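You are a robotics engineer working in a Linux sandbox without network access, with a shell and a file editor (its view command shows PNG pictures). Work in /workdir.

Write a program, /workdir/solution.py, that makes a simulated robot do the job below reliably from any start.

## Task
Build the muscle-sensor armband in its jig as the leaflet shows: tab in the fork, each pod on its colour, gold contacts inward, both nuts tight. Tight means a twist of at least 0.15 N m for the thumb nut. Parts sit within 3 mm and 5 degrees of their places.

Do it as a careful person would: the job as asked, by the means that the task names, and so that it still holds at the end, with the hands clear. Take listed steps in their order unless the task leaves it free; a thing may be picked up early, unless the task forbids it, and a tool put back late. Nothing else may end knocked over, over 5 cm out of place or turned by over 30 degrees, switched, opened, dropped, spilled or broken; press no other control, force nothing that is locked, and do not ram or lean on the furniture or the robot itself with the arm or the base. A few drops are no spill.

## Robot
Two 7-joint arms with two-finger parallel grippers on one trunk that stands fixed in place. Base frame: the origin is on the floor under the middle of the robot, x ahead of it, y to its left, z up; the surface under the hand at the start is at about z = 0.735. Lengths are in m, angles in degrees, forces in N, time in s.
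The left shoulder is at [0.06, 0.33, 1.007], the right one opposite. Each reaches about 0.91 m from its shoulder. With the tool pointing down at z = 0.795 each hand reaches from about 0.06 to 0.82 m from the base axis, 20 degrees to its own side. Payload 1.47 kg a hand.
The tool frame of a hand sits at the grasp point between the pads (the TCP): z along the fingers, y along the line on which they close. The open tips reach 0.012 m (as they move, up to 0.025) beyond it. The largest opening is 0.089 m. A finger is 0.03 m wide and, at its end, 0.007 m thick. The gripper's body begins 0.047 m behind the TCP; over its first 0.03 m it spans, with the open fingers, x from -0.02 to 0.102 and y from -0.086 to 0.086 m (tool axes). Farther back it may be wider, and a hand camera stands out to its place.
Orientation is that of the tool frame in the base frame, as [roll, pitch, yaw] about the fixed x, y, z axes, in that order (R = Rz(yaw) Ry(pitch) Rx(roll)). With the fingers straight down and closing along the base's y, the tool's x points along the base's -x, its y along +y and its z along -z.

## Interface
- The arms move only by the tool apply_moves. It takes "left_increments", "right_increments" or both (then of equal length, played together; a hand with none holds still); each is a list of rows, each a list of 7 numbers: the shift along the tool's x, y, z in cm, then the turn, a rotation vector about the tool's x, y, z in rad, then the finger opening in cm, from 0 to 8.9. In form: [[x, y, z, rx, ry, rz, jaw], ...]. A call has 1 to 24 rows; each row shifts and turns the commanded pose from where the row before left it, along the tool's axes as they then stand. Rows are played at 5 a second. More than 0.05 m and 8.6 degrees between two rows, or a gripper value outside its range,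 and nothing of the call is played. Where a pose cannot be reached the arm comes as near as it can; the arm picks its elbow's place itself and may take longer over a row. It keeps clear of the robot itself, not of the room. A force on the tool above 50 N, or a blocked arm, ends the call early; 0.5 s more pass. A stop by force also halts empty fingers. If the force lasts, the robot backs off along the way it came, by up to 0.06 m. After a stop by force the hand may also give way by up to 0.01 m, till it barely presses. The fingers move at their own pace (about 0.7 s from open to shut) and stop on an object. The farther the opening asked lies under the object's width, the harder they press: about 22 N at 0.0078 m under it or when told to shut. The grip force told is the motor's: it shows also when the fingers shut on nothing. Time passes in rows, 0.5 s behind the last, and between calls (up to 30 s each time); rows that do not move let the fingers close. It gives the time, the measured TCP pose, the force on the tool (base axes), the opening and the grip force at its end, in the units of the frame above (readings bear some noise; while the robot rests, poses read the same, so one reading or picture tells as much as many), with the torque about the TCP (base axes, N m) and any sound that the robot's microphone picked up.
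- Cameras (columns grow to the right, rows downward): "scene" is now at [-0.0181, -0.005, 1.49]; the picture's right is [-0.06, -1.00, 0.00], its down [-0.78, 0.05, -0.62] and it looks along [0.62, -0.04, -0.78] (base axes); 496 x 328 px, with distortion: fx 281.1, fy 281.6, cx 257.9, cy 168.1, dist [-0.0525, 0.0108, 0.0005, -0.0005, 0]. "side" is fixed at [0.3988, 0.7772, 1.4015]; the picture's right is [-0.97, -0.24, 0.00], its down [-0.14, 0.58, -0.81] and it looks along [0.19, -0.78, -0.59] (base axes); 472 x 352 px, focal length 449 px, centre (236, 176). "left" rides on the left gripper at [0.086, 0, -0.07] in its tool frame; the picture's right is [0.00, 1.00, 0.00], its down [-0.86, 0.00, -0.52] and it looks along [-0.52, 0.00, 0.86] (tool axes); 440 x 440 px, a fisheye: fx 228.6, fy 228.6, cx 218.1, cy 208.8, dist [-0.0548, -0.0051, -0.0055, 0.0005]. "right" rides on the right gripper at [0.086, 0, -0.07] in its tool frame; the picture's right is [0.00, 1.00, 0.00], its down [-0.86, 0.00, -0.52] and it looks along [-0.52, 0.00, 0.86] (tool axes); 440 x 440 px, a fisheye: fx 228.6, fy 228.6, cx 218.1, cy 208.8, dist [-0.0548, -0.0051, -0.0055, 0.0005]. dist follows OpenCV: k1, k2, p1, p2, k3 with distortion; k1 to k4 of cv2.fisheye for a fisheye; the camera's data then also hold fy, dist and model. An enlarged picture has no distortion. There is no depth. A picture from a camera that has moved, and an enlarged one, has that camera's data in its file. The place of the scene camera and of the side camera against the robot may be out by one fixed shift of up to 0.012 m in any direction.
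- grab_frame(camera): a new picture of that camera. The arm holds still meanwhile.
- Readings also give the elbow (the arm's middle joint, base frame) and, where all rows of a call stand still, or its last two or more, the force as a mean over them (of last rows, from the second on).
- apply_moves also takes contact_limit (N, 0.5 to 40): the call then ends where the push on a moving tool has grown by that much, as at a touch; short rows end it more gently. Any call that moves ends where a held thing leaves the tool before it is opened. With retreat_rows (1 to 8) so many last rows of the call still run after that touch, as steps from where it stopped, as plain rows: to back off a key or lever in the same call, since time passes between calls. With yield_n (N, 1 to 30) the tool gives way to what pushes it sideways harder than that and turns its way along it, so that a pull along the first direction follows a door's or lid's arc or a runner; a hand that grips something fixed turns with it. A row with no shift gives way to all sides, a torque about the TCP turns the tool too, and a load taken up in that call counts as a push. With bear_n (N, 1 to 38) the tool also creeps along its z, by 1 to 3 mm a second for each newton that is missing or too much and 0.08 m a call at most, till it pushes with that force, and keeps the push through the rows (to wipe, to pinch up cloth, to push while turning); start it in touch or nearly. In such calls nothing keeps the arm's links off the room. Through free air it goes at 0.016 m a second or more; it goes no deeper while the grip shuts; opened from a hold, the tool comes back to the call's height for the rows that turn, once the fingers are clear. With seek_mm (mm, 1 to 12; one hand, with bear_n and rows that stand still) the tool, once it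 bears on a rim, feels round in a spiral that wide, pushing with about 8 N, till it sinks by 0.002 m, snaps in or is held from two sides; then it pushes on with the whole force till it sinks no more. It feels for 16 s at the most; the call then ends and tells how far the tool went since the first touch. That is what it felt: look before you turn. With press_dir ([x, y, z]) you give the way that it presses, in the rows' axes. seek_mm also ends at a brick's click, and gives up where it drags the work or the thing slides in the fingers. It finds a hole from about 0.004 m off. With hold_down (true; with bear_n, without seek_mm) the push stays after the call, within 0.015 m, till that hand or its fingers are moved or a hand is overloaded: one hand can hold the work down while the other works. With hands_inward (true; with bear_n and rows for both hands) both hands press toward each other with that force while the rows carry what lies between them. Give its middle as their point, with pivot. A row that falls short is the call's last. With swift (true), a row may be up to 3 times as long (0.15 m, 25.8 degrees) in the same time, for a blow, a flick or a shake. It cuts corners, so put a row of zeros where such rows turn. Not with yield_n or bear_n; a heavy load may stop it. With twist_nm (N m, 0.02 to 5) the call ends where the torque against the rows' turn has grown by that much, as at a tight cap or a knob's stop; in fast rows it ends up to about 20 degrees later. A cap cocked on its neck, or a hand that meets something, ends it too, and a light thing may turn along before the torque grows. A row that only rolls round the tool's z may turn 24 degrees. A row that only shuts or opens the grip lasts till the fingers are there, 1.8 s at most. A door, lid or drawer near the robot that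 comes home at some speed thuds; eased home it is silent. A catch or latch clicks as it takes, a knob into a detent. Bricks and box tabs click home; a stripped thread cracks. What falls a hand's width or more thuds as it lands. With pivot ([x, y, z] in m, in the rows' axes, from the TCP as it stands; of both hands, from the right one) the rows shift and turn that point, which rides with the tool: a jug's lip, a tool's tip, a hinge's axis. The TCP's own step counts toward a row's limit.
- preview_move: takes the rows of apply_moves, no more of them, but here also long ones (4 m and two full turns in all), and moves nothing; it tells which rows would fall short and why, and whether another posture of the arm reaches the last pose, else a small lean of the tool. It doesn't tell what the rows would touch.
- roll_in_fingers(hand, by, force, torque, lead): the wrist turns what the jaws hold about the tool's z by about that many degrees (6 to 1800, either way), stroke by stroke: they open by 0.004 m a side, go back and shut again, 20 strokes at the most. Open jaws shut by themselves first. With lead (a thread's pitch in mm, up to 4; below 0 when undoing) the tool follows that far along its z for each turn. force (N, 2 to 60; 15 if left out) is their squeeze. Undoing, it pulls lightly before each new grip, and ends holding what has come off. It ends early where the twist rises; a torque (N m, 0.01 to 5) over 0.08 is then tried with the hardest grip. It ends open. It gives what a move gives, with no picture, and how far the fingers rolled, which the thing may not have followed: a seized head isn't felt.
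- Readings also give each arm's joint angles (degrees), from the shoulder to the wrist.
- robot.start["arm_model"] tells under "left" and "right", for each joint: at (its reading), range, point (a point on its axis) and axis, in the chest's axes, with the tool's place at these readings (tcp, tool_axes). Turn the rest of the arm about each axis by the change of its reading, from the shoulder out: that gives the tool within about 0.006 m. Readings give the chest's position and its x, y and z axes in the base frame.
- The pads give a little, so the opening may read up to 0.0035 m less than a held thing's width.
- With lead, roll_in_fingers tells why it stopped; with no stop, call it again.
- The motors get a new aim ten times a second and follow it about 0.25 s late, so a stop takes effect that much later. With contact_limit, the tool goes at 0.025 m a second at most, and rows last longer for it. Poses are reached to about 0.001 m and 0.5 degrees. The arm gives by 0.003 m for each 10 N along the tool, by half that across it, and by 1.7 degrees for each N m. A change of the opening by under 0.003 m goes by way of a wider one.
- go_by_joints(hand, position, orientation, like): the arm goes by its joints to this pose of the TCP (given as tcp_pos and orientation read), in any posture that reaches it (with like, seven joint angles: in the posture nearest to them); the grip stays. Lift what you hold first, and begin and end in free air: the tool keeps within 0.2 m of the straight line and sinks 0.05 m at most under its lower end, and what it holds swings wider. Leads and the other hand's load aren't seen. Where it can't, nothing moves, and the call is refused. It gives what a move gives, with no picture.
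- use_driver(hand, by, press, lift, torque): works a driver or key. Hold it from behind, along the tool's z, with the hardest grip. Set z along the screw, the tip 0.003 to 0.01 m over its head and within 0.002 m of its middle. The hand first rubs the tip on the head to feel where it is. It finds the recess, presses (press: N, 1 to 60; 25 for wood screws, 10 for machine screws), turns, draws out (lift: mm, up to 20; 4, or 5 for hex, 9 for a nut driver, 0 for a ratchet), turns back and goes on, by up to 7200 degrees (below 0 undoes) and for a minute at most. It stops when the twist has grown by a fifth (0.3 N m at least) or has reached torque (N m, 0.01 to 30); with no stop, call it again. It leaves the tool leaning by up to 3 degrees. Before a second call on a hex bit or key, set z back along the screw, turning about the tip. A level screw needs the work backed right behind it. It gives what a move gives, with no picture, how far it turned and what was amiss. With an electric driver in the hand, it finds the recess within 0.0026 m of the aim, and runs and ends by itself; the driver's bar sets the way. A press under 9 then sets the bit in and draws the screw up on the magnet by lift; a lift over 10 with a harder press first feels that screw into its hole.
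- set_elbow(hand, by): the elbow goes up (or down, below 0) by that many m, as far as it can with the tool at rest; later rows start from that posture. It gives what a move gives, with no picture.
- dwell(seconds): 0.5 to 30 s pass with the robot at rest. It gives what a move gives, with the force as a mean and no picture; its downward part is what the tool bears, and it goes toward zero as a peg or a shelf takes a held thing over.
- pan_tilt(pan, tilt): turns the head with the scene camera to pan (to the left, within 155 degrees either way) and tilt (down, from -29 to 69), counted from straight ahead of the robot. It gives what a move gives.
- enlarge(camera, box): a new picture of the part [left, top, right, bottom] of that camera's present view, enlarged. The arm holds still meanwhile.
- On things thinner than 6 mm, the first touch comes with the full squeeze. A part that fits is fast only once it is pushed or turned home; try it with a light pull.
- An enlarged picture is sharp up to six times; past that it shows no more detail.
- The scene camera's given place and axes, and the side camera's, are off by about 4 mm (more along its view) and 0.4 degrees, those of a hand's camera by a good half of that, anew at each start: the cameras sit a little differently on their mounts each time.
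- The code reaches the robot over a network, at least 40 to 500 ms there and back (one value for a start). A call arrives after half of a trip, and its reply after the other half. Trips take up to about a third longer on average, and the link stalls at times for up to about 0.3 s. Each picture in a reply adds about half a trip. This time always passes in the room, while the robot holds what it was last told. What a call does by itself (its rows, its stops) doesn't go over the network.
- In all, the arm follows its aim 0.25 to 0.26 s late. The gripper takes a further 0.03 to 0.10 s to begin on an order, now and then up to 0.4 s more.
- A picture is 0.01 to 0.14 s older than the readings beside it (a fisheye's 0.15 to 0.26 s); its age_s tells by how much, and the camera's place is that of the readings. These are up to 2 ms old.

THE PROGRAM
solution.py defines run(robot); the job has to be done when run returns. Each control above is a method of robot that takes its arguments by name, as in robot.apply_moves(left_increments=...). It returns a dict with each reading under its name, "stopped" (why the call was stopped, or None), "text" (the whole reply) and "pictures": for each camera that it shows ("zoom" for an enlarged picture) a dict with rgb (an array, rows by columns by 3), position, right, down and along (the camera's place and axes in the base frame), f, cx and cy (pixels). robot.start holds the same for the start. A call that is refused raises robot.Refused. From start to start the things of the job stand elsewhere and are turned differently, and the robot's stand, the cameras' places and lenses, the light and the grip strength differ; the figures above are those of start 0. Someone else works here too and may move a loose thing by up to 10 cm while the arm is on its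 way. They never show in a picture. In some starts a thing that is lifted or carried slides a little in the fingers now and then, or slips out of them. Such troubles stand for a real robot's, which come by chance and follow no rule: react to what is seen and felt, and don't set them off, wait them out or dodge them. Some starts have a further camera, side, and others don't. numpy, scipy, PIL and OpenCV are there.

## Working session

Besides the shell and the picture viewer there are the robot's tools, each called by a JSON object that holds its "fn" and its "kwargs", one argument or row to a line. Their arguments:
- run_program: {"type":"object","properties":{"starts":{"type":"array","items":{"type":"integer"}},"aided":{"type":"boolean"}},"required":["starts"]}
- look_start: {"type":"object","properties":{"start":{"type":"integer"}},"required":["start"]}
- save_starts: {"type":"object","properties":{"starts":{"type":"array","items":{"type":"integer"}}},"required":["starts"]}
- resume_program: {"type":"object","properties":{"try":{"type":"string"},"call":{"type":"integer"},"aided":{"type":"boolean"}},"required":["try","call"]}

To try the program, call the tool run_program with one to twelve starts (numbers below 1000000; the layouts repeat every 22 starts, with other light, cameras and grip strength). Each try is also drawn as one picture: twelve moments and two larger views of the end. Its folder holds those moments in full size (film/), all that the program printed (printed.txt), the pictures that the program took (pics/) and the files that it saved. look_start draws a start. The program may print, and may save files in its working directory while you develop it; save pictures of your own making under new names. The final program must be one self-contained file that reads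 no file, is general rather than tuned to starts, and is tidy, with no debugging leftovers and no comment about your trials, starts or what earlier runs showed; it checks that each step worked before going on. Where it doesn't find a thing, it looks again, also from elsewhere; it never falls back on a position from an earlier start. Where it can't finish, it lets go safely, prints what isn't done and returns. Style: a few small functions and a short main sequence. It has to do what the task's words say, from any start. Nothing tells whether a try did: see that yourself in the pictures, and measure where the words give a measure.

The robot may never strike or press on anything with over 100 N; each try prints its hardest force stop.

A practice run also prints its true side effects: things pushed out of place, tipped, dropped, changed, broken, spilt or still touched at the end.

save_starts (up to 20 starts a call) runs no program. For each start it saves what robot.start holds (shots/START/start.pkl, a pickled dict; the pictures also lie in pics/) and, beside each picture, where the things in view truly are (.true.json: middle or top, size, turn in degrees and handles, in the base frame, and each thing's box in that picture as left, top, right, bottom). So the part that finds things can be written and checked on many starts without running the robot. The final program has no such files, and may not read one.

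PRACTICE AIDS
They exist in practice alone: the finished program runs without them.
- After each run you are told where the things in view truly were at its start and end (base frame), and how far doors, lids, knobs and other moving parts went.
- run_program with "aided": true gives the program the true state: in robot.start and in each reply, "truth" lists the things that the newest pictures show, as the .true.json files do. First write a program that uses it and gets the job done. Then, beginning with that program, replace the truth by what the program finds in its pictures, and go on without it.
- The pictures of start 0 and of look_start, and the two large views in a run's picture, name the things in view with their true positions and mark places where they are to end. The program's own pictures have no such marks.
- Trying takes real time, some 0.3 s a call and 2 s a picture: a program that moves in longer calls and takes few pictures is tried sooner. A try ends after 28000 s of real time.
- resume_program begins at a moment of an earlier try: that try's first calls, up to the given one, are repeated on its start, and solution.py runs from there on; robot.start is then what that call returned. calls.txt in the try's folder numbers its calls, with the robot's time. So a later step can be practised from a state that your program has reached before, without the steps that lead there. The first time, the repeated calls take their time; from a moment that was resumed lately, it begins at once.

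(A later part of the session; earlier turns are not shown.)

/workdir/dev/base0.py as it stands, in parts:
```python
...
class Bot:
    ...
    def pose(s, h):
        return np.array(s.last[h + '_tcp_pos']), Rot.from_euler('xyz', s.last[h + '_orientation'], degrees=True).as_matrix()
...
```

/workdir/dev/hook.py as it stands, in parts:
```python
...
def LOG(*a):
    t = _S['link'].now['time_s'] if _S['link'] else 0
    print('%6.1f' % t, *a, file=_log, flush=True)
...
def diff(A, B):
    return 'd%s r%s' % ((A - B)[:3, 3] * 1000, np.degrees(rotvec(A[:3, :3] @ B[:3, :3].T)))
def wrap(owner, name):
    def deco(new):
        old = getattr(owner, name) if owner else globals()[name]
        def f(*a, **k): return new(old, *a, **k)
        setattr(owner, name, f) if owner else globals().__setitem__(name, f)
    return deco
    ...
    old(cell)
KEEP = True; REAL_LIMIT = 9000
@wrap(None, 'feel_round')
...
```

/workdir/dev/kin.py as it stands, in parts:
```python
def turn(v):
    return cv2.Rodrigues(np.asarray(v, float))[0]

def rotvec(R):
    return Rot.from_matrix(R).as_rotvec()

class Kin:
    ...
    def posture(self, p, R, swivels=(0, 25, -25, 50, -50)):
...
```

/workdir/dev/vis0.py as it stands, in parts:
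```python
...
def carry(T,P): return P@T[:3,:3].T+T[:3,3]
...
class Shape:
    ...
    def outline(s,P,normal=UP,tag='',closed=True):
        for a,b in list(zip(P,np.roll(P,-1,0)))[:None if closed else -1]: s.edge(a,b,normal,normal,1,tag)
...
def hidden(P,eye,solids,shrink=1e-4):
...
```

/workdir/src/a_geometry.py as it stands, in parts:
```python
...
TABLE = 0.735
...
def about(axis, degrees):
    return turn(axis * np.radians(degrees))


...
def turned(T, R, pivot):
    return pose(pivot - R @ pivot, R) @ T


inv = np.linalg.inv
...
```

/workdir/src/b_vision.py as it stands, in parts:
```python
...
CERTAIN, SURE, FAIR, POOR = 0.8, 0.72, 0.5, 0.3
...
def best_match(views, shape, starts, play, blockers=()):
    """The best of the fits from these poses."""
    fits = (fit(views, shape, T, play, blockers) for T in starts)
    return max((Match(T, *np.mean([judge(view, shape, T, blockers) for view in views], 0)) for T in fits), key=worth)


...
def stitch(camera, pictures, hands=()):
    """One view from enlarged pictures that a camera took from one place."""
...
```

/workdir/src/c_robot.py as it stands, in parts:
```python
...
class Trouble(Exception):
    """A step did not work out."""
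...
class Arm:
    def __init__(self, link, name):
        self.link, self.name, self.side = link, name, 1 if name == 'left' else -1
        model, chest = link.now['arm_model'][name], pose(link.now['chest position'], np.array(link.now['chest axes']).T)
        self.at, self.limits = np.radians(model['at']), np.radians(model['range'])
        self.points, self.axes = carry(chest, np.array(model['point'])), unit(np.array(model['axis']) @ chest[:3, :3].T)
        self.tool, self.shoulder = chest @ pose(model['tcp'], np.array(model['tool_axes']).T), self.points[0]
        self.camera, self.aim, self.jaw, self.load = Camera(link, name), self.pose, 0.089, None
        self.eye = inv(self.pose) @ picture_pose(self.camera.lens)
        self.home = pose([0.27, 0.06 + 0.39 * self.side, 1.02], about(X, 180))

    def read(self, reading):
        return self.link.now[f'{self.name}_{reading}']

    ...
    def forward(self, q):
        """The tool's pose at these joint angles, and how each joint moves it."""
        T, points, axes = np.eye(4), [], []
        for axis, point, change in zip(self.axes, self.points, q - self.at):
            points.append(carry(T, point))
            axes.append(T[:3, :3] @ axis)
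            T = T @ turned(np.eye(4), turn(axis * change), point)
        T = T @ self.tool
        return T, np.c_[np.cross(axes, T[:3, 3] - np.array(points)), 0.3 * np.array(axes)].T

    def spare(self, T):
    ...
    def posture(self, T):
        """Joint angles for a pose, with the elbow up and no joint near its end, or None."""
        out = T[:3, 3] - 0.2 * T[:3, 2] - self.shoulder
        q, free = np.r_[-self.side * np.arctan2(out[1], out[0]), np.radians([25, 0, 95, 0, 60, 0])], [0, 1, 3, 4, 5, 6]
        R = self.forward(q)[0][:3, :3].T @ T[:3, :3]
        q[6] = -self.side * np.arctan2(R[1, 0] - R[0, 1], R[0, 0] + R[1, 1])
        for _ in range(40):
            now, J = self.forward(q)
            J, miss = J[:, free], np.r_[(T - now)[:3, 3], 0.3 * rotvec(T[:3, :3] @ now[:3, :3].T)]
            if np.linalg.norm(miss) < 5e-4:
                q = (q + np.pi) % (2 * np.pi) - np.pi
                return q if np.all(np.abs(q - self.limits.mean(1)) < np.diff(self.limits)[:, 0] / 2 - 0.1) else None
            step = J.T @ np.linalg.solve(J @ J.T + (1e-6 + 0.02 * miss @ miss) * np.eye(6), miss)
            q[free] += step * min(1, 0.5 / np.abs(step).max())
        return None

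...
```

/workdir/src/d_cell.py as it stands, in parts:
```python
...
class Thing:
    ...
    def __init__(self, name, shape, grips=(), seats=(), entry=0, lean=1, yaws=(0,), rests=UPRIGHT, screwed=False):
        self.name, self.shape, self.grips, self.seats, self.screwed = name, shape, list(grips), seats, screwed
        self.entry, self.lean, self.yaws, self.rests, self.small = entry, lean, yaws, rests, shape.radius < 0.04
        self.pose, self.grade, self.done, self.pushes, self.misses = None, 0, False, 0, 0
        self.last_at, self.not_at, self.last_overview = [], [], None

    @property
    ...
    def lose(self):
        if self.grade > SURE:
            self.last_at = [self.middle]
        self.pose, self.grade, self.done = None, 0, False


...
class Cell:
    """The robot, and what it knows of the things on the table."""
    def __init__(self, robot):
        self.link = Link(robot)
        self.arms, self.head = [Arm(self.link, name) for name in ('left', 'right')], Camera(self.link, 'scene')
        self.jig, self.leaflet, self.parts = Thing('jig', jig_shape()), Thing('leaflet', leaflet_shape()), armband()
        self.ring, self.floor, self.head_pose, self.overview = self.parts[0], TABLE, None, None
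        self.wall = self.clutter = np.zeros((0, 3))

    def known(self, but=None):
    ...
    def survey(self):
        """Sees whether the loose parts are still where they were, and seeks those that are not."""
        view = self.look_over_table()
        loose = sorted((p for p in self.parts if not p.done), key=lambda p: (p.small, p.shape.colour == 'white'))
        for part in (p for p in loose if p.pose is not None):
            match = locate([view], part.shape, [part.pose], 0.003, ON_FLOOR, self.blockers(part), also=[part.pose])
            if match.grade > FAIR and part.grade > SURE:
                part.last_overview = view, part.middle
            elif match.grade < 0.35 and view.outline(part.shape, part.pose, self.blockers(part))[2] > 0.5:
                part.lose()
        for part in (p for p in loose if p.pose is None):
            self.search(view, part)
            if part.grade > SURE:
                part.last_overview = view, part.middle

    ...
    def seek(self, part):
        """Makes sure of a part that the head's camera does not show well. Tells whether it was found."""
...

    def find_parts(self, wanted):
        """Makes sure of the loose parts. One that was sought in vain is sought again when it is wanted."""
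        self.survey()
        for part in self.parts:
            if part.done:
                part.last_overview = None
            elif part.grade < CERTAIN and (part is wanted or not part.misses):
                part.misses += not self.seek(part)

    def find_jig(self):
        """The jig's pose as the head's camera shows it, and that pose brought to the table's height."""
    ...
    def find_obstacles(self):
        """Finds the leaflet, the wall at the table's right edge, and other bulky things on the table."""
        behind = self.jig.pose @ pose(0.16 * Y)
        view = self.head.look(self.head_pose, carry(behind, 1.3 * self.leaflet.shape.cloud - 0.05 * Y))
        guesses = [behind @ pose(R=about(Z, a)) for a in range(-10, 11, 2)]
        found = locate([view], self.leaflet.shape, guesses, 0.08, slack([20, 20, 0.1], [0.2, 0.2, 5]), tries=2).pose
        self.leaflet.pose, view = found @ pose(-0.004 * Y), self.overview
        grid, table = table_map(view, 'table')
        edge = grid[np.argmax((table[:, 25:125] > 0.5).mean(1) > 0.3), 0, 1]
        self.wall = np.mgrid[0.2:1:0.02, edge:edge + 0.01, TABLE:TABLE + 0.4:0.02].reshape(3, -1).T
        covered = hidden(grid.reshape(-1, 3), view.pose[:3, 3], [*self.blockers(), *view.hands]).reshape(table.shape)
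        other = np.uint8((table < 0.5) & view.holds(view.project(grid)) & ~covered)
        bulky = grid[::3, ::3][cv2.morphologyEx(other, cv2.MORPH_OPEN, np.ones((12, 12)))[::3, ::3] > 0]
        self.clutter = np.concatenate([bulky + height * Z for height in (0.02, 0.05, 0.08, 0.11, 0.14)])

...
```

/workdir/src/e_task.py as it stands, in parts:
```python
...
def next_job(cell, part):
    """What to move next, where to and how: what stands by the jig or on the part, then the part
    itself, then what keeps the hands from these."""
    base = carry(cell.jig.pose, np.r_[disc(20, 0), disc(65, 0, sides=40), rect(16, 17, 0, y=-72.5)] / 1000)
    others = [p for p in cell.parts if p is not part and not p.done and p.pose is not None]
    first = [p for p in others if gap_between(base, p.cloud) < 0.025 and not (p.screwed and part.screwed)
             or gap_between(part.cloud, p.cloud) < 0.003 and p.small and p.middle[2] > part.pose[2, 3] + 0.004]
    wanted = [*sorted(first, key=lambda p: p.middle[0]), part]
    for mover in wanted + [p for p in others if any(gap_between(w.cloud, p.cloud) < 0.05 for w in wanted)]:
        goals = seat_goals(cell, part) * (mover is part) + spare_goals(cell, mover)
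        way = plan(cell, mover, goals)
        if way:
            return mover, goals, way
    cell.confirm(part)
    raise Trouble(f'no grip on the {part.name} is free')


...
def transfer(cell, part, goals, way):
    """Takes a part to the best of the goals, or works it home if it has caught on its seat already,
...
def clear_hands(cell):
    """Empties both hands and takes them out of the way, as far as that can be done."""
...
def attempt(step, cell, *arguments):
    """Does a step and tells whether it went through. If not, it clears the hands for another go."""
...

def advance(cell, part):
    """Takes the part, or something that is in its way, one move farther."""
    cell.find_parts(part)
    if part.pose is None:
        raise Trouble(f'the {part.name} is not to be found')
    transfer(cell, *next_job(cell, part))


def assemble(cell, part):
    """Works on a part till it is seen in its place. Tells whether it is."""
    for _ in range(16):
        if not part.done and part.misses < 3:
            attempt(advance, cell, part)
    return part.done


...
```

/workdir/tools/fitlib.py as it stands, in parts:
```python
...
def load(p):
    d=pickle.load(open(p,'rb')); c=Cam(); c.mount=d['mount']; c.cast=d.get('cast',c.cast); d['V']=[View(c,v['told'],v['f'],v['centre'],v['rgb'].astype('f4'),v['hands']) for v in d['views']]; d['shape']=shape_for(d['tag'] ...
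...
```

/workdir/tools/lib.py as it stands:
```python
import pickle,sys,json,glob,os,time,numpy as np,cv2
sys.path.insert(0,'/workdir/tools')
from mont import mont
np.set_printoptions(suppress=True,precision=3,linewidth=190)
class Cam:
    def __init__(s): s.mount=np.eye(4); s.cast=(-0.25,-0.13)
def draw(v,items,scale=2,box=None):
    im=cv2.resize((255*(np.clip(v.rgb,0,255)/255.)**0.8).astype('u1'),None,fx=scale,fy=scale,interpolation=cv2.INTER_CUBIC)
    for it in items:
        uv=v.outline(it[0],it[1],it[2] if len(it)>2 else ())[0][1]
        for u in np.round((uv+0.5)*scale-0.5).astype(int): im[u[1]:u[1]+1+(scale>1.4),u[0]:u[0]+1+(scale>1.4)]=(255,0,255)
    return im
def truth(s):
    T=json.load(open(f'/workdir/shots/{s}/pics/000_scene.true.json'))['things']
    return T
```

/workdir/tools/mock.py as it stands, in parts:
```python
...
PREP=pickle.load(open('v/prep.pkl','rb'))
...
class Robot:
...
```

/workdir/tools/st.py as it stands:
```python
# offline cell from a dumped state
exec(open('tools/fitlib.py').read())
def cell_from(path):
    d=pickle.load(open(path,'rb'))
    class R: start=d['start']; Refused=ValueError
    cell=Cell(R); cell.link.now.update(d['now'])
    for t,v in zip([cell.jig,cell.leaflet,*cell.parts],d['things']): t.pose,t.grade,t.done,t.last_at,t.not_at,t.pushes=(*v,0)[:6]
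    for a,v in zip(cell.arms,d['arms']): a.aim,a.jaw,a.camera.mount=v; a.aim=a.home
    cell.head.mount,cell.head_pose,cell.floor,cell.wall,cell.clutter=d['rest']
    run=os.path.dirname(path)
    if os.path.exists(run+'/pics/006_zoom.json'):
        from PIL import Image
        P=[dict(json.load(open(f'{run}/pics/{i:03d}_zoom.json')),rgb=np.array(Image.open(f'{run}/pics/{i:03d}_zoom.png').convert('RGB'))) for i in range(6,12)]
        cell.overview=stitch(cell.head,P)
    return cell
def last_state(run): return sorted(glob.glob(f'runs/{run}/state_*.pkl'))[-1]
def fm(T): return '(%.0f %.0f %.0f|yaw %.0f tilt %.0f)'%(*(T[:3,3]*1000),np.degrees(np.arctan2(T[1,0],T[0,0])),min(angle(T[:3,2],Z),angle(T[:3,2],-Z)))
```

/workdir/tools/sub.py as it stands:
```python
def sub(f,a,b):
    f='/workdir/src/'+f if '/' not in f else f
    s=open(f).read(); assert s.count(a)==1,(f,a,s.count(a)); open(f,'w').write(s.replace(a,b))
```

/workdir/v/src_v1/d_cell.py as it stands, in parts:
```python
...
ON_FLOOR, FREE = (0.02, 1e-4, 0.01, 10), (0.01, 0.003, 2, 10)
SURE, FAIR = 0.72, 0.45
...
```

View /workdir/runs/026_start11/film.png

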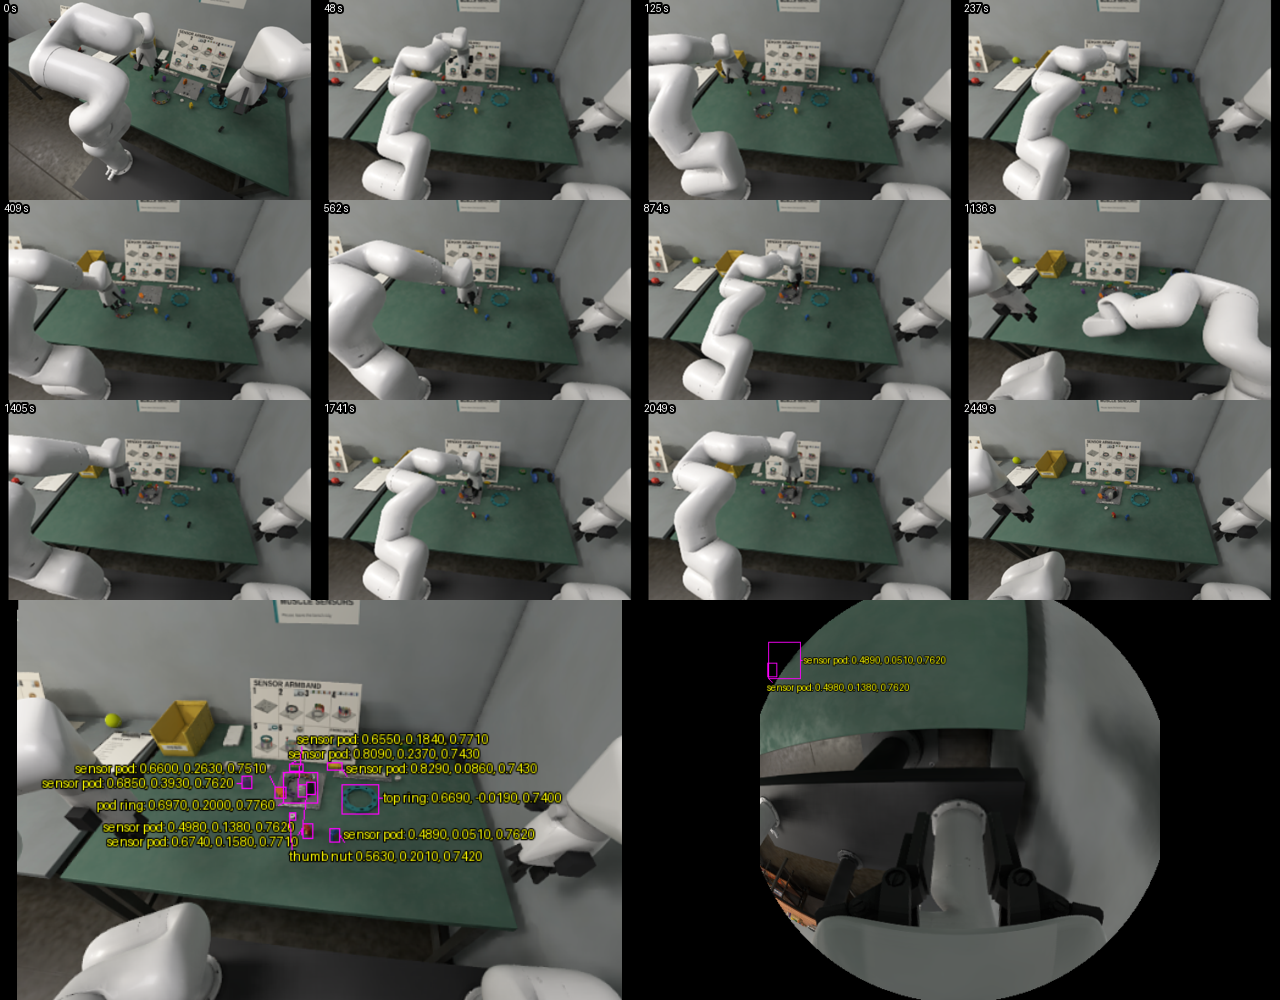

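```bash
cd /workdir; for r in runs/025_*; do echo $r $(stat -c %y $r/o001* | cut -c12-19) $(stat -c %y $r/log.txt | cut -c12-19) $(grep "survey o" $r/log.txt | tail -1) $(tail -1 $r/log.txt) calls $(wc -l < $r/calls.txt) pics $(grep -c enlarge $r/calls.txt); done; cat tools/fitlib.py; cat > tools/t45.py <<'E'
exec(open('tools/st.py').read())
cell=cell_from(last_state('025_start11'))
np.set_printoptions(precision=3,suppress=True)
arm=cell.arms[1]
print(arm.points, np.degrees(arm.limits), np.degrees(arm.at))
for p in ([0.27,-0.33,1.02],[0.42,-0.33,1.06],[0.45,-0.33,1.1],[0.45,-0.32,1.08],[0.42,-0.32,1.08],[0.40,-0.32,1.08]):
    q=arm.posture(pose(p,about(X,180)))
    if q is None: print(p,None); continue
    T=np.eye(4); pts=[]
    for axis, point, change in zip(arm.axes, arm.points, q - arm.at):
        pts.append(carry(T, point)); T = T @ turned(np.eye(4), turn(axis * change), point)
    print(p,np.degrees(q),pts[3],pts[5])
E
OMP_NUM_THREADS=1 python3 tools/t45.py
```

```text
runs/025_start10 05:51:36 06:34:05 1168.0 survey o072 real 13 total 2599 cpu 541 rss 429 1193.6 END real 2640 calls 558 pics 216
runs/025_start11 05:51:33 06:29:22 984.6 survey o065 real 17 total 2314 cpu 481 rss 432 1012.9 END real 2358 calls 494 pics 199
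runs/025_start12 05:51:05 06:58:51 1950.5 survey o107 real 13 total 3657 cpu 605 rss 432 2178.6 END real 4156 calls 921 pics 313
runs/025_start13 05:51:08 08:06:45 4358.3 survey o191 real 13 total 7827 cpu 2149 rss 431 4593.7 END real 8226 calls 1780 pics 543
runs/025_start14 05:51:07 07:11:20 2074.7 survey o106 real 12 total 4379 cpu 891 rss 427 2305.6 END real 4902 calls 943 pics 301
runs/025_start15 05:51:37 06:58:06 1777.1 survey o076 real 11 total 3596 cpu 847 rss 428 2014.2 END real 4082 calls 655 pics 212
runs/025_start16 05:51:07 07:07:48 2304.1 survey o124 real 14 total 4575 cpu 956 rss 428 2373.6 END real 4691 calls 1035 pics 336
runs/025_start9 05:51:31 06:43:57 1298.7 survey o071 real 18 total 2767 cpu 436 rss 428 1529.0 END real 3231 calls 608 pics 194
exec(open('tools/lib.py').read())
for f in sorted(glob.glob('src/*.py')): exec(open(f).read())
np.set_printoptions(precision=2)
SH={}
def shape_for(tag):
    name=tag.split('_',1)[1]
    if name not in SH: SH[name]={'pod ring':pod_ring_shape,'top ring':top_ring_shape}.get(name,nut_shape if 'nut' in name else lambda:pod_shape(name.split()[0]))()
    return SH[name]
def load(p):
    d=pickle.load(open(p,'rb')); c=Cam(); c.mount=d['mount']; c.cast=d.get('cast',c.cast); d['V']=[View(c,v['told'],v['f'],v['centre'],v['rgb'].astype('f4'),v['hands']) for v in d['views']]; d['shape']=shape_for(d['tag']); return d
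EYE=pose([0.086,0,-0.07],np.array([[0,1,0],[-0.8562,0,-0.5166],[-0.5166,0,0.8562]]).T)
def tool_of(v): return v.told@inv(EYE)
def dd(A,B): return np.r_[(A-B)[:3,3]*1000,np.degrees(rotvec(A[:3,:3]@B[:3,:3].T))]
[[ 0.06  -0.33   1.007]
 [ 0.06  -0.33   1.007]
 [ 0.017 -0.361  1.295]
 [ 0.057 -0.328  1.304]
 [ 0.329 -0.105  1.297]
 [ 0.329 -0.105  1.297]
 [ 0.387 -0.057  1.2  ]] [[-175.  175.]
 [-116.  118.]
 [-175.  175.]
 [  -3.  181.]
 [-175.  175.]
 [ -95.  178.]
 [-175.  175.]] [  35.86  -10.34    3.6   114.21    0.67   76.11 -140.76]
[0.27, -0.33, 1.02] [  0.029 -55.911   0.    150.087   0.005  85.823   0.032] [-0.153 -0.33   1.214] [ 0.194 -0.33   1.267]
[0.42, -0.33, 1.06] [  0.017 -23.232   0.    124.362   0.005  78.868   0.02 ] [-0.007 -0.33   1.297] [ 0.344 -0.33   1.307]
[0.45, -0.33, 1.1] [  0.015 -16.795   0.    112.352   0.005  84.442   0.019] [ 0.026 -0.33   1.302] [ 0.374 -0.33   1.346]
[0.45, -0.32, 1.08] [  1.484 -17.146   0.    115.921   0.005  81.223   1.488] [ 0.024 -0.331  1.302] [ 0.374 -0.322  1.327]
[0.42, -0.32, 1.08] [  1.608 -22.98    0.    120.916   0.005  82.061   1.612] [-0.006 -0.332  1.297] [ 0.344 -0.322  1.326]
[0.4, -0.32, 1.08] [  1.702 -26.801   0.    123.852   0.005  82.948   1.706] [-0.025 -0.333  1.292] [ 0.324 -0.322  1.327]
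```

```bash
cd /workdir; cp -r src src_v6; python3 - <<'E'
exec(open('/workdir/tools/sub.py').read())
sub('c_robot.py','''        self.home = pose([0.27, 0.06 + 0.39 * self.side, 1.02], about(X, 180))
''','''        self.home = pose([0.27, 0.45, 1.02] if name == 'left' else [0.46, -0.33, 1.09], about(X, 180))
        self.fence = -np.inf  # No joint goes farther to the right.
''')
sub('c_robot.py','''        """The tool's pose at these joint angles, and how each joint moves it."""''','''        """The tool's pose at these joint angles, and the joints' places and axes."""''')
sub('c_robot.py','''        T = T @ self.tool
        return T, np.c_[np.cross(axes, T[:3, 3] - np.array(points)), 0.3 * np.array(axes)].T
''','''        return T @ self.tool, np.array(points), np.array(axes)
''')
sub('c_robot.py','''            now, J = self.forward(q)
            J, miss = J[:, free], np.r_[(T - now)[:3, 3], 0.3 * rotvec(T[:3, :3] @ now[:3, :3].T)]
            if np.linalg.norm(miss) < 5e-4:
                q = (q + np.pi) % (2 * np.pi) - np.pi
                return q if np.all(np.abs(q - self.limits.mean(1)) < np.diff(self.limits)[:, 0] / 2 - 0.1) else None
''','''            now, points, axes = self.forward(q)
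            miss = np.r_[(T - now)[:3, 3], 0.3 * rotvec(T[:3, :3] @ now[:3, :3].T)]
            if np.linalg.norm(miss) < 5e-4:
                q = (q + np.pi) % (2 * np.pi) - np.pi
                within = np.all(np.abs(q - self.limits.mean(1)) < np.diff(self.limits)[:, 0] / 2 - 0.1)
                return q if within and points[3:, 1].min() > self.fence else None
            J = np.c_[np.cross(axes, now[:3, 3] - points), 0.3 * axes][free].T
''')
sub('d_cell.py','''        covered = hidden(''','''        self.arms[1].fence = min(edge + 0.1, self.arms[1].shoulder[1] - 0.01)
        covered = hidden(''')
E
grep -n "forward" src/*.py tools/*.py | head -20; cat tools/mock.py | head -60
```

```text
src/c_robot.py:101:    def forward(self, q):
src/c_robot.py:124:        R = self.forward(q)[0][:3, :3].T @ T[:3, :3]
src/c_robot.py:127:            now, points, axes = self.forward(q)
src/c_robot.py:184:        passed = [self.forward(q)[0] for q in np.linspace(q0, q1, count)]
tools/t1.py:8:    p,R,P,A=k.forward(np.zeros(7)); print(h,p,R,P,A,sep='\n') if s==0 else 0
tools/t4.py:8:    p,R,pts,ax=k.forward(np.zeros(7)); print(np.c_[pts,ax],p)
# planner-only simulation: true poses, perfect motion
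exec(open('tools/lib.py').read())
for f in sorted(glob.glob('src/*.py')): exec(open(f).read())
PREP=pickle.load(open('v/prep.pkl','rb'))
names='red orange yellow green blue purple white black'.split()
class Robot:
    Refused=ValueError
    def __init__(s,start): s.start=start; s.r=dict(start,stopped=None); s.hold=None; s.t=0
    def set(s,h,T,jaw=None):
        s.r[h+'_tcp_pos']=T[:3,3]; s.r[h+'_orientation']=Rotation.from_matrix(T[:3,:3]).as_euler('xyz',degrees=True)
        arm=s.cell.arms[h=='right']; q=arm.posture(T)
        if q is not None: s.r[h+'_joint angles']=np.degrees(q)
        if jaw is not None:
            s.r[h+'_finger_gap']=s.cell.last[0][1].width if jaw==0 else jaw
            s.r[h+'_grasp_force']=20*(s.r[h+'_finger_gap']>jaw+0.001)
        return dict(s.r)
    def apply_moves(s,**k):
        for h in('left','right'):
            if h+'_increments' in k:
                arm=s.cell.arms[h=='right']; T=arm.pose
                for r in k[h+'_increments']:
                    T=T@pose(np.array(r[:3])/100,turn(r[3:6])); s.t+=0.2
                    c=clearance(hand_boxes(max(r[6]/100,0.017))[2:],T,s.cell.leaflet.cloud)
                    if c<0.003 or arm.spare(T)<-0.003: print('    !! leaflet %.1f spare %.1f'%(c*1000,arm.spare(T)*1000),T[:3,3])
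                s.t+=0.7
                return s.set(h,T,r[6]/100)
    def go_by_joints(s,hand,position,orientation,like): s.t+=3; return s.set(hand,pose(position,Rotation.from_euler('xyz',orientation,degrees=True).as_matrix()))
    def roll_in_fingers(s,**k): return dict(s.r,stopped='twist')
Cell.survey=lambda s:[s.park(a) for a in s.arms]
Cell.inspect=lambda s,a,p:True
def measure(cell,arm,part,grip): part.pose=arm.pose@inv(grip.pose); return grip
_plan=plan
def plan(cell,part,goals):
    t=time.time(); r=_plan(cell,part,goals); cell.last=r,time.time()-t; return r
_tr=transfer
def transfer(cell,part,goals,way):
    p=part.middle; _tr(cell,part,goals,way); (arm,g,T),t=cell.last
    print('  %-11s %s -> %s %-5s w%.0f gtilt %.0f tilt %.0f c%.1f  %.1fs'%(part.name,p[:2],'SEAT' if part.done else part.middle[:2],arm.name,g.width*1000,angle(g.pose[:3,2],-Z),angle(T[:3,2],-Z),g.cost,t))
def setup(s):
    robot=Robot(pickle.load(open(f'shots/{s}/start.pkl','rb'))); cell=Cell(robot); robot.cell=cell; P=PREP[s]; J=P['J']; L=P['L']
    d=pickle.load(open(f'runs/006_start{s}/tiles.pkl','rb')); v=stitch(cell.head,d['tiles']); cell.head.mount=P['mount']; cell.overview=v
    if s==1:
        J2=pose([0.704,0.1,TABLE],J[:3,:3]); L=J2@inv(J)@L; cell.head.mount=inv(v.told)@J2@inv(J)@v.pose; J=J2
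    cell.jig.pose=J; cell.head.look=lambda *a:v; cell.head_pose=v.told; cell.find_obstacles(); cell.leaflet.pose=L@pose(-0.004*Y); print('wall',cell.wall[0,1],'clutter',len(cell.clutter))
    if 0: pass
    T=truth(s); by={p.name:p for p in cell.parts}
    for c,t in zip(names,[t for t in T if t['name']=='sensor pod']):
        p=by[c+' pod']
        if t['tilt']<5: p.pose=pose([*t['centre'][:2],t['foot_top_z'][0]],about(Z,t['yaw']+180))@pose([0,0.001,0])
        else: p.pose=locate([v],p.shape,resting(p.shape,np.array(t['centre']),t['foot_top_z'][0],POD_RESTS[1:],range(0,360,15)),0.01,ON_FLOOR).pose
    for n,t in zip(('first nut','second nut'),[t for t in T if t['name']=='thumb nut']): by[n].pose=pose([*t['centre'][:2],t['foot_top_z'][0]])
    for t in T:
        if 'ring' in t['name']:
            p=by[t['name']]; p.pose=locate([v],p.shape,resting(p.shape,np.array(t['centre']),TABLE,UPRIGHT,p.yaws),0.02,ON_FLOOR)[0]
    for p in cell.parts: p.grade=1
    for a in cell.arms: a.jump(a.home)
    return robot,cell
if __name__=='__main__':
  for s in map(int,sys.argv[1:]):
    robot,cell=setup(s); print('start',s,cell.jig.pose[:3,3],[len(list(cell.poses_to_look_from(a,cell.jig.middle,0.27))) for a in cell.arms])
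```

```bash
cd /workdir; python3 - <<'E'
exec(open('/workdir/tools/sub.py').read())
sub('d_cell.py','''        self.pose, self.grade, self.done, self.pushes, self.misses = None, 0, False, 0, 0
        self.last_at, self.not_at, self.last_overview = [], [], None
''','''        self.pose, self.grade, self.done, self.in_sight = None, 0, False, False
        self.last_at, self.not_at, self.last_overview = [], [], None
        self.goes = self.pushes = self.misses = 0
''')
sub('d_cell.py','''        self.ring, self.floor, self.head_pose, self.overview = self.parts[0], TABLE, None, None
        self.wall = self.clutter = np.zeros((0, 3))
''','''        self.ring, *self.pods, self.top = self.parts[:-2]
        self.floor, self.head_pose, self.overview = TABLE, None, None
        self.wall = self.clutter = np.zeros((0, 3))

    @property
    def loose(self):
        return [part for part in self.parts if not part.done]
''')
sub('d_cell.py','''        loose = sorted((p for p in self.parts if not p.done), key=lambda p: (p.small, p.shape.colour == 'white'))
''','''        loose = sorted(self.loose, key=lambda p: (p.small, p.shape.colour == 'white'))
''')
sub('d_cell.py','''    def find_parts(self, wanted):
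        """Makes sure of the loose parts. One that was sought in vain is sought again when it is wanted."""
        self.survey()
        for part in self.parts:
            if part.done:
                part.last_overview = None
            elif part.grade < CERTAIN and (part is wanted or not part.misses):
                part.misses += not self.seek(part)
''','''    def check_pods(self):
        """Takes a seated pod for loose again if the head's camera, which showed it, does so no more."""
        for pod in (p for p in self.pods if p.done):
            blockers = self.blockers(pod)
            grade = best_match([self.overview], pod.shape, [pod.pose], ON_FLOOR, blockers).grade
            if pod.in_sight and grade < 0.15 and self.overview.outline(pod.shape, pod.pose, blockers)[2] > 0.4:
                pod.lose()
            pod.in_sight, pod.last_overview = grade > 0.4, None

    def find_parts(self):
        """Makes sure of the loose parts. One that was sought in vain is sought again when its turn comes."""
        self.survey()
        if self.top.grade > SURE and not self.top.done:
            self.check_pods()
        for part in self.loose:
            if part.grade < CERTAIN and (part is self.loose[0] or not part.misses):
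                part.misses += not self.seek(part)
''')
sub('e_task.py','''    others = [p for p in cell.parts if p is not part and not p.done and p.pose is not None]''','''    others = [p for p in cell.loose if p is not part and p.pose is not None]''')
s=open('src/e_task.py').read()
i=s.index('def advance(cell, part):')
s=s[:i]+'''def advance(cell):
    """Takes the next part, or something that is in its way, one move farther."""
    cell.find_parts()
    part = cell.loose[0]
    if part.pose is None:
        raise Trouble(f'the {part.name} is not to be found')
    transfer(cell, *next_job(cell, part))


def run(robot):
    cell = Cell(robot)
    ready = any(attempt(Cell.set_up, cell, pan, tilt) for pan, tilt in ((6, 49), (0, 52), (12, 46)))
    while ready and cell.loose and cell.loose[0].goes < 16 and cell.loose[0].misses < 3:
        cell.loose[0].goes += 1
        attempt(advance, cell)
    clear_hands(cell)
    print(f'Not done: {", ".join(part.name for part in cell.loose)}.' if cell.loose else 'The armband is built.')
'''
open('src/e_task.py','w').write(s)
E
cat >> dev/hook.py <<'E'
@wrap(Cell, 'check_pods')
def _(old, self):
    LOG('  pods', ' '.join('%s %.2f/%.2f' % (p.name[:3], best_match([self.overview], p.shape, [p.pose], ON_FLOOR, self.blockers(p)).grade, self.overview.outline(p.shape, p.pose, self.blockers(p))[2]) for p in self.parts if p.done))
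    old(self)
E
sed -i 's/REAL_LIMIT = 9000/REAL_LIMIT = 7500/' dev/hook.py
sed -n 60,80p tools/mock.py; ls runs/006_start1 | head; ls v/prep.pkl shots | head -30
```

```text
    robot,cell=setup(s); print('start',s,cell.jig.pose[:3,3],[len(list(cell.poses_to_look_from(a,cell.jig.middle,0.27))) for a in cell.arms])
    try:
        for p in cell.parts: assemble(cell,p)
    except Trouble as e: print('FAIL',e)
    print('time',robot.t); sys.stdout.flush()
calls.txt
film.png
printed.txt
solution.py
tiles.pkl
v/prep.pkl

shots:
0
1
10
2
3
4
5
6
7
8
9
```

```bash
cd /workdir; python3 - <<'E'
s=open('tools/mock.py').read()
s=s.replace("        for p in cell.parts: assemble(cell,p)\n","        while cell.loose and cell.loose[0].goes<5: cell.loose[0].goes+=1; advance(cell)\n")
open('tools/mock.py','w').write(s)
E
(OMP_NUM_THREADS=1 timeout 400 python3 tools/mock.py 2 > v/mock2.txt 2>&1 &) 
cat > tools/t46.py <<'E'
import resource
exec(open('tools/mock.py').read().split("if __name__")[0].replace("Cell.survey=lambda","_x=lambda"))
def rss(t): print(t, resource.getrusage(0).ru_maxrss/1000, time.process_time(), flush=True)
rss('start')
robot=Robot(pickle.load(open(f'shots/2/start.pkl','rb'))); cell=Cell(robot); robot.cell=cell; P=PREP[2]
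rss('cell')
d=pickle.load(open(f'runs/006_start2/tiles.pkl','rb')); v=stitch(cell.head,d['tiles']); cell.overview=v
cell.look_over_table=lambda:v; cell.head.look=lambda *a:v; cell.head_pose=v.told
rss('stitch')
seen,cell.jig.pose=cell.find_jig(); cell.head.mount = inv(cell.head_pose) @ cell.jig.pose @ inv(seen) @ cell.head_pose
rss('jig')
cell.find_obstacles(); rss('obst')
cell.survey(); rss('survey')
print([(p.name,round(p.grade,2)) for p in cell.parts], cell.arms[1].fence)
E
OMP_NUM_THREADS=1 timeout 400 python3 tools/t46.py; sleep 20; cat v/mock2.txt
```

```text
start 87.372 0.28699983
cell 99.572 1.03263971
stitch 158.12 1.23060233
jig 399.048 3.463051169
obst 440.004 4.227644569
survey 440.004 31.014109151
[('pod ring', np.float64(0.78)), ('green pod', np.float64(0.69)), ('yellow pod', np.float64(0.8)), ('orange pod', np.float64(0.87)), ('red pod', np.float64(0.71)), ('black pod', np.float64(0.88)), ('white pod', np.float64(0.44)), ('purple pod', np.float64(0.58)), ('blue pod', np.float64(0.75)), ('top ring', np.float64(0.92)), ('first nut', np.float64(0.87)), ('second nut', np.float64(0.8))] -0.340076
wall -0.44599999999999995 clutter 2835
start 2 [0.654 0.201 0.735] [34, 16]
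  green pod   [0.627 0.177] -> [0.486 0.254] left  w26 gtilt 0 tilt 0 c0.0  0.3s
  black pod   [0.703 0.165] -> [0.562 0.034] left  w17 gtilt 0 tilt 0 c0.0  0.2s
  pod ring    [0.6   0.459] -> SEAT left  w18 gtilt 0 tilt 0 c0.0  0.2s
  green pod   [0.486 0.254] -> SEAT left  w17 gtilt 0 tilt 0 c0.0  0.3s
  yellow pod  [ 0.822 -0.043] -> SEAT left  w17 gtilt 30 tilt 34 c4.0  1.3s
  orange pod  [ 0.652 -0.073] -> SEAT left  w17 gtilt 0 tilt 1 c1.3  1.0s
  red pod     [0.626 0.322] -> SEAT left  w17 gtilt 0 tilt 0 c1.3  0.8s
  black pod   [0.562 0.034] -> SEAT left  w17 gtilt 0 tilt 0 c0.0  0.4s
  white pod   [0.763 0.545] -> SEAT left  w17 gtilt 15 tilt 15 c1.3  1.0s
  purple pod  [0.889 0.476] -> SEAT left  w17 gtilt 45 tilt 45 c10.0  0.9s
  blue pod    [ 0.476 -0.023] -> SEAT left  w17 gtilt 0 tilt 0 c1.3  1.0s
  top ring    [0.461 0.124] -> SEAT left  w18 gtilt 0 tilt 0 c0.0  0.4s
  first nut   [ 0.474 -0.082] -> SEAT left  w22 gtilt 0 tilt 0 c0.0  1.5s
  second nut  [ 0.665 -0.185] -> [0.534 0.03 ] right w22 gtilt 0 tilt 0 c0.0  3.0s
  second nut  [0.534 0.03 ] -> SEAT left  w22 gtilt 0 tilt 0 c0.0  1.0s
time 440.59999999999155
```

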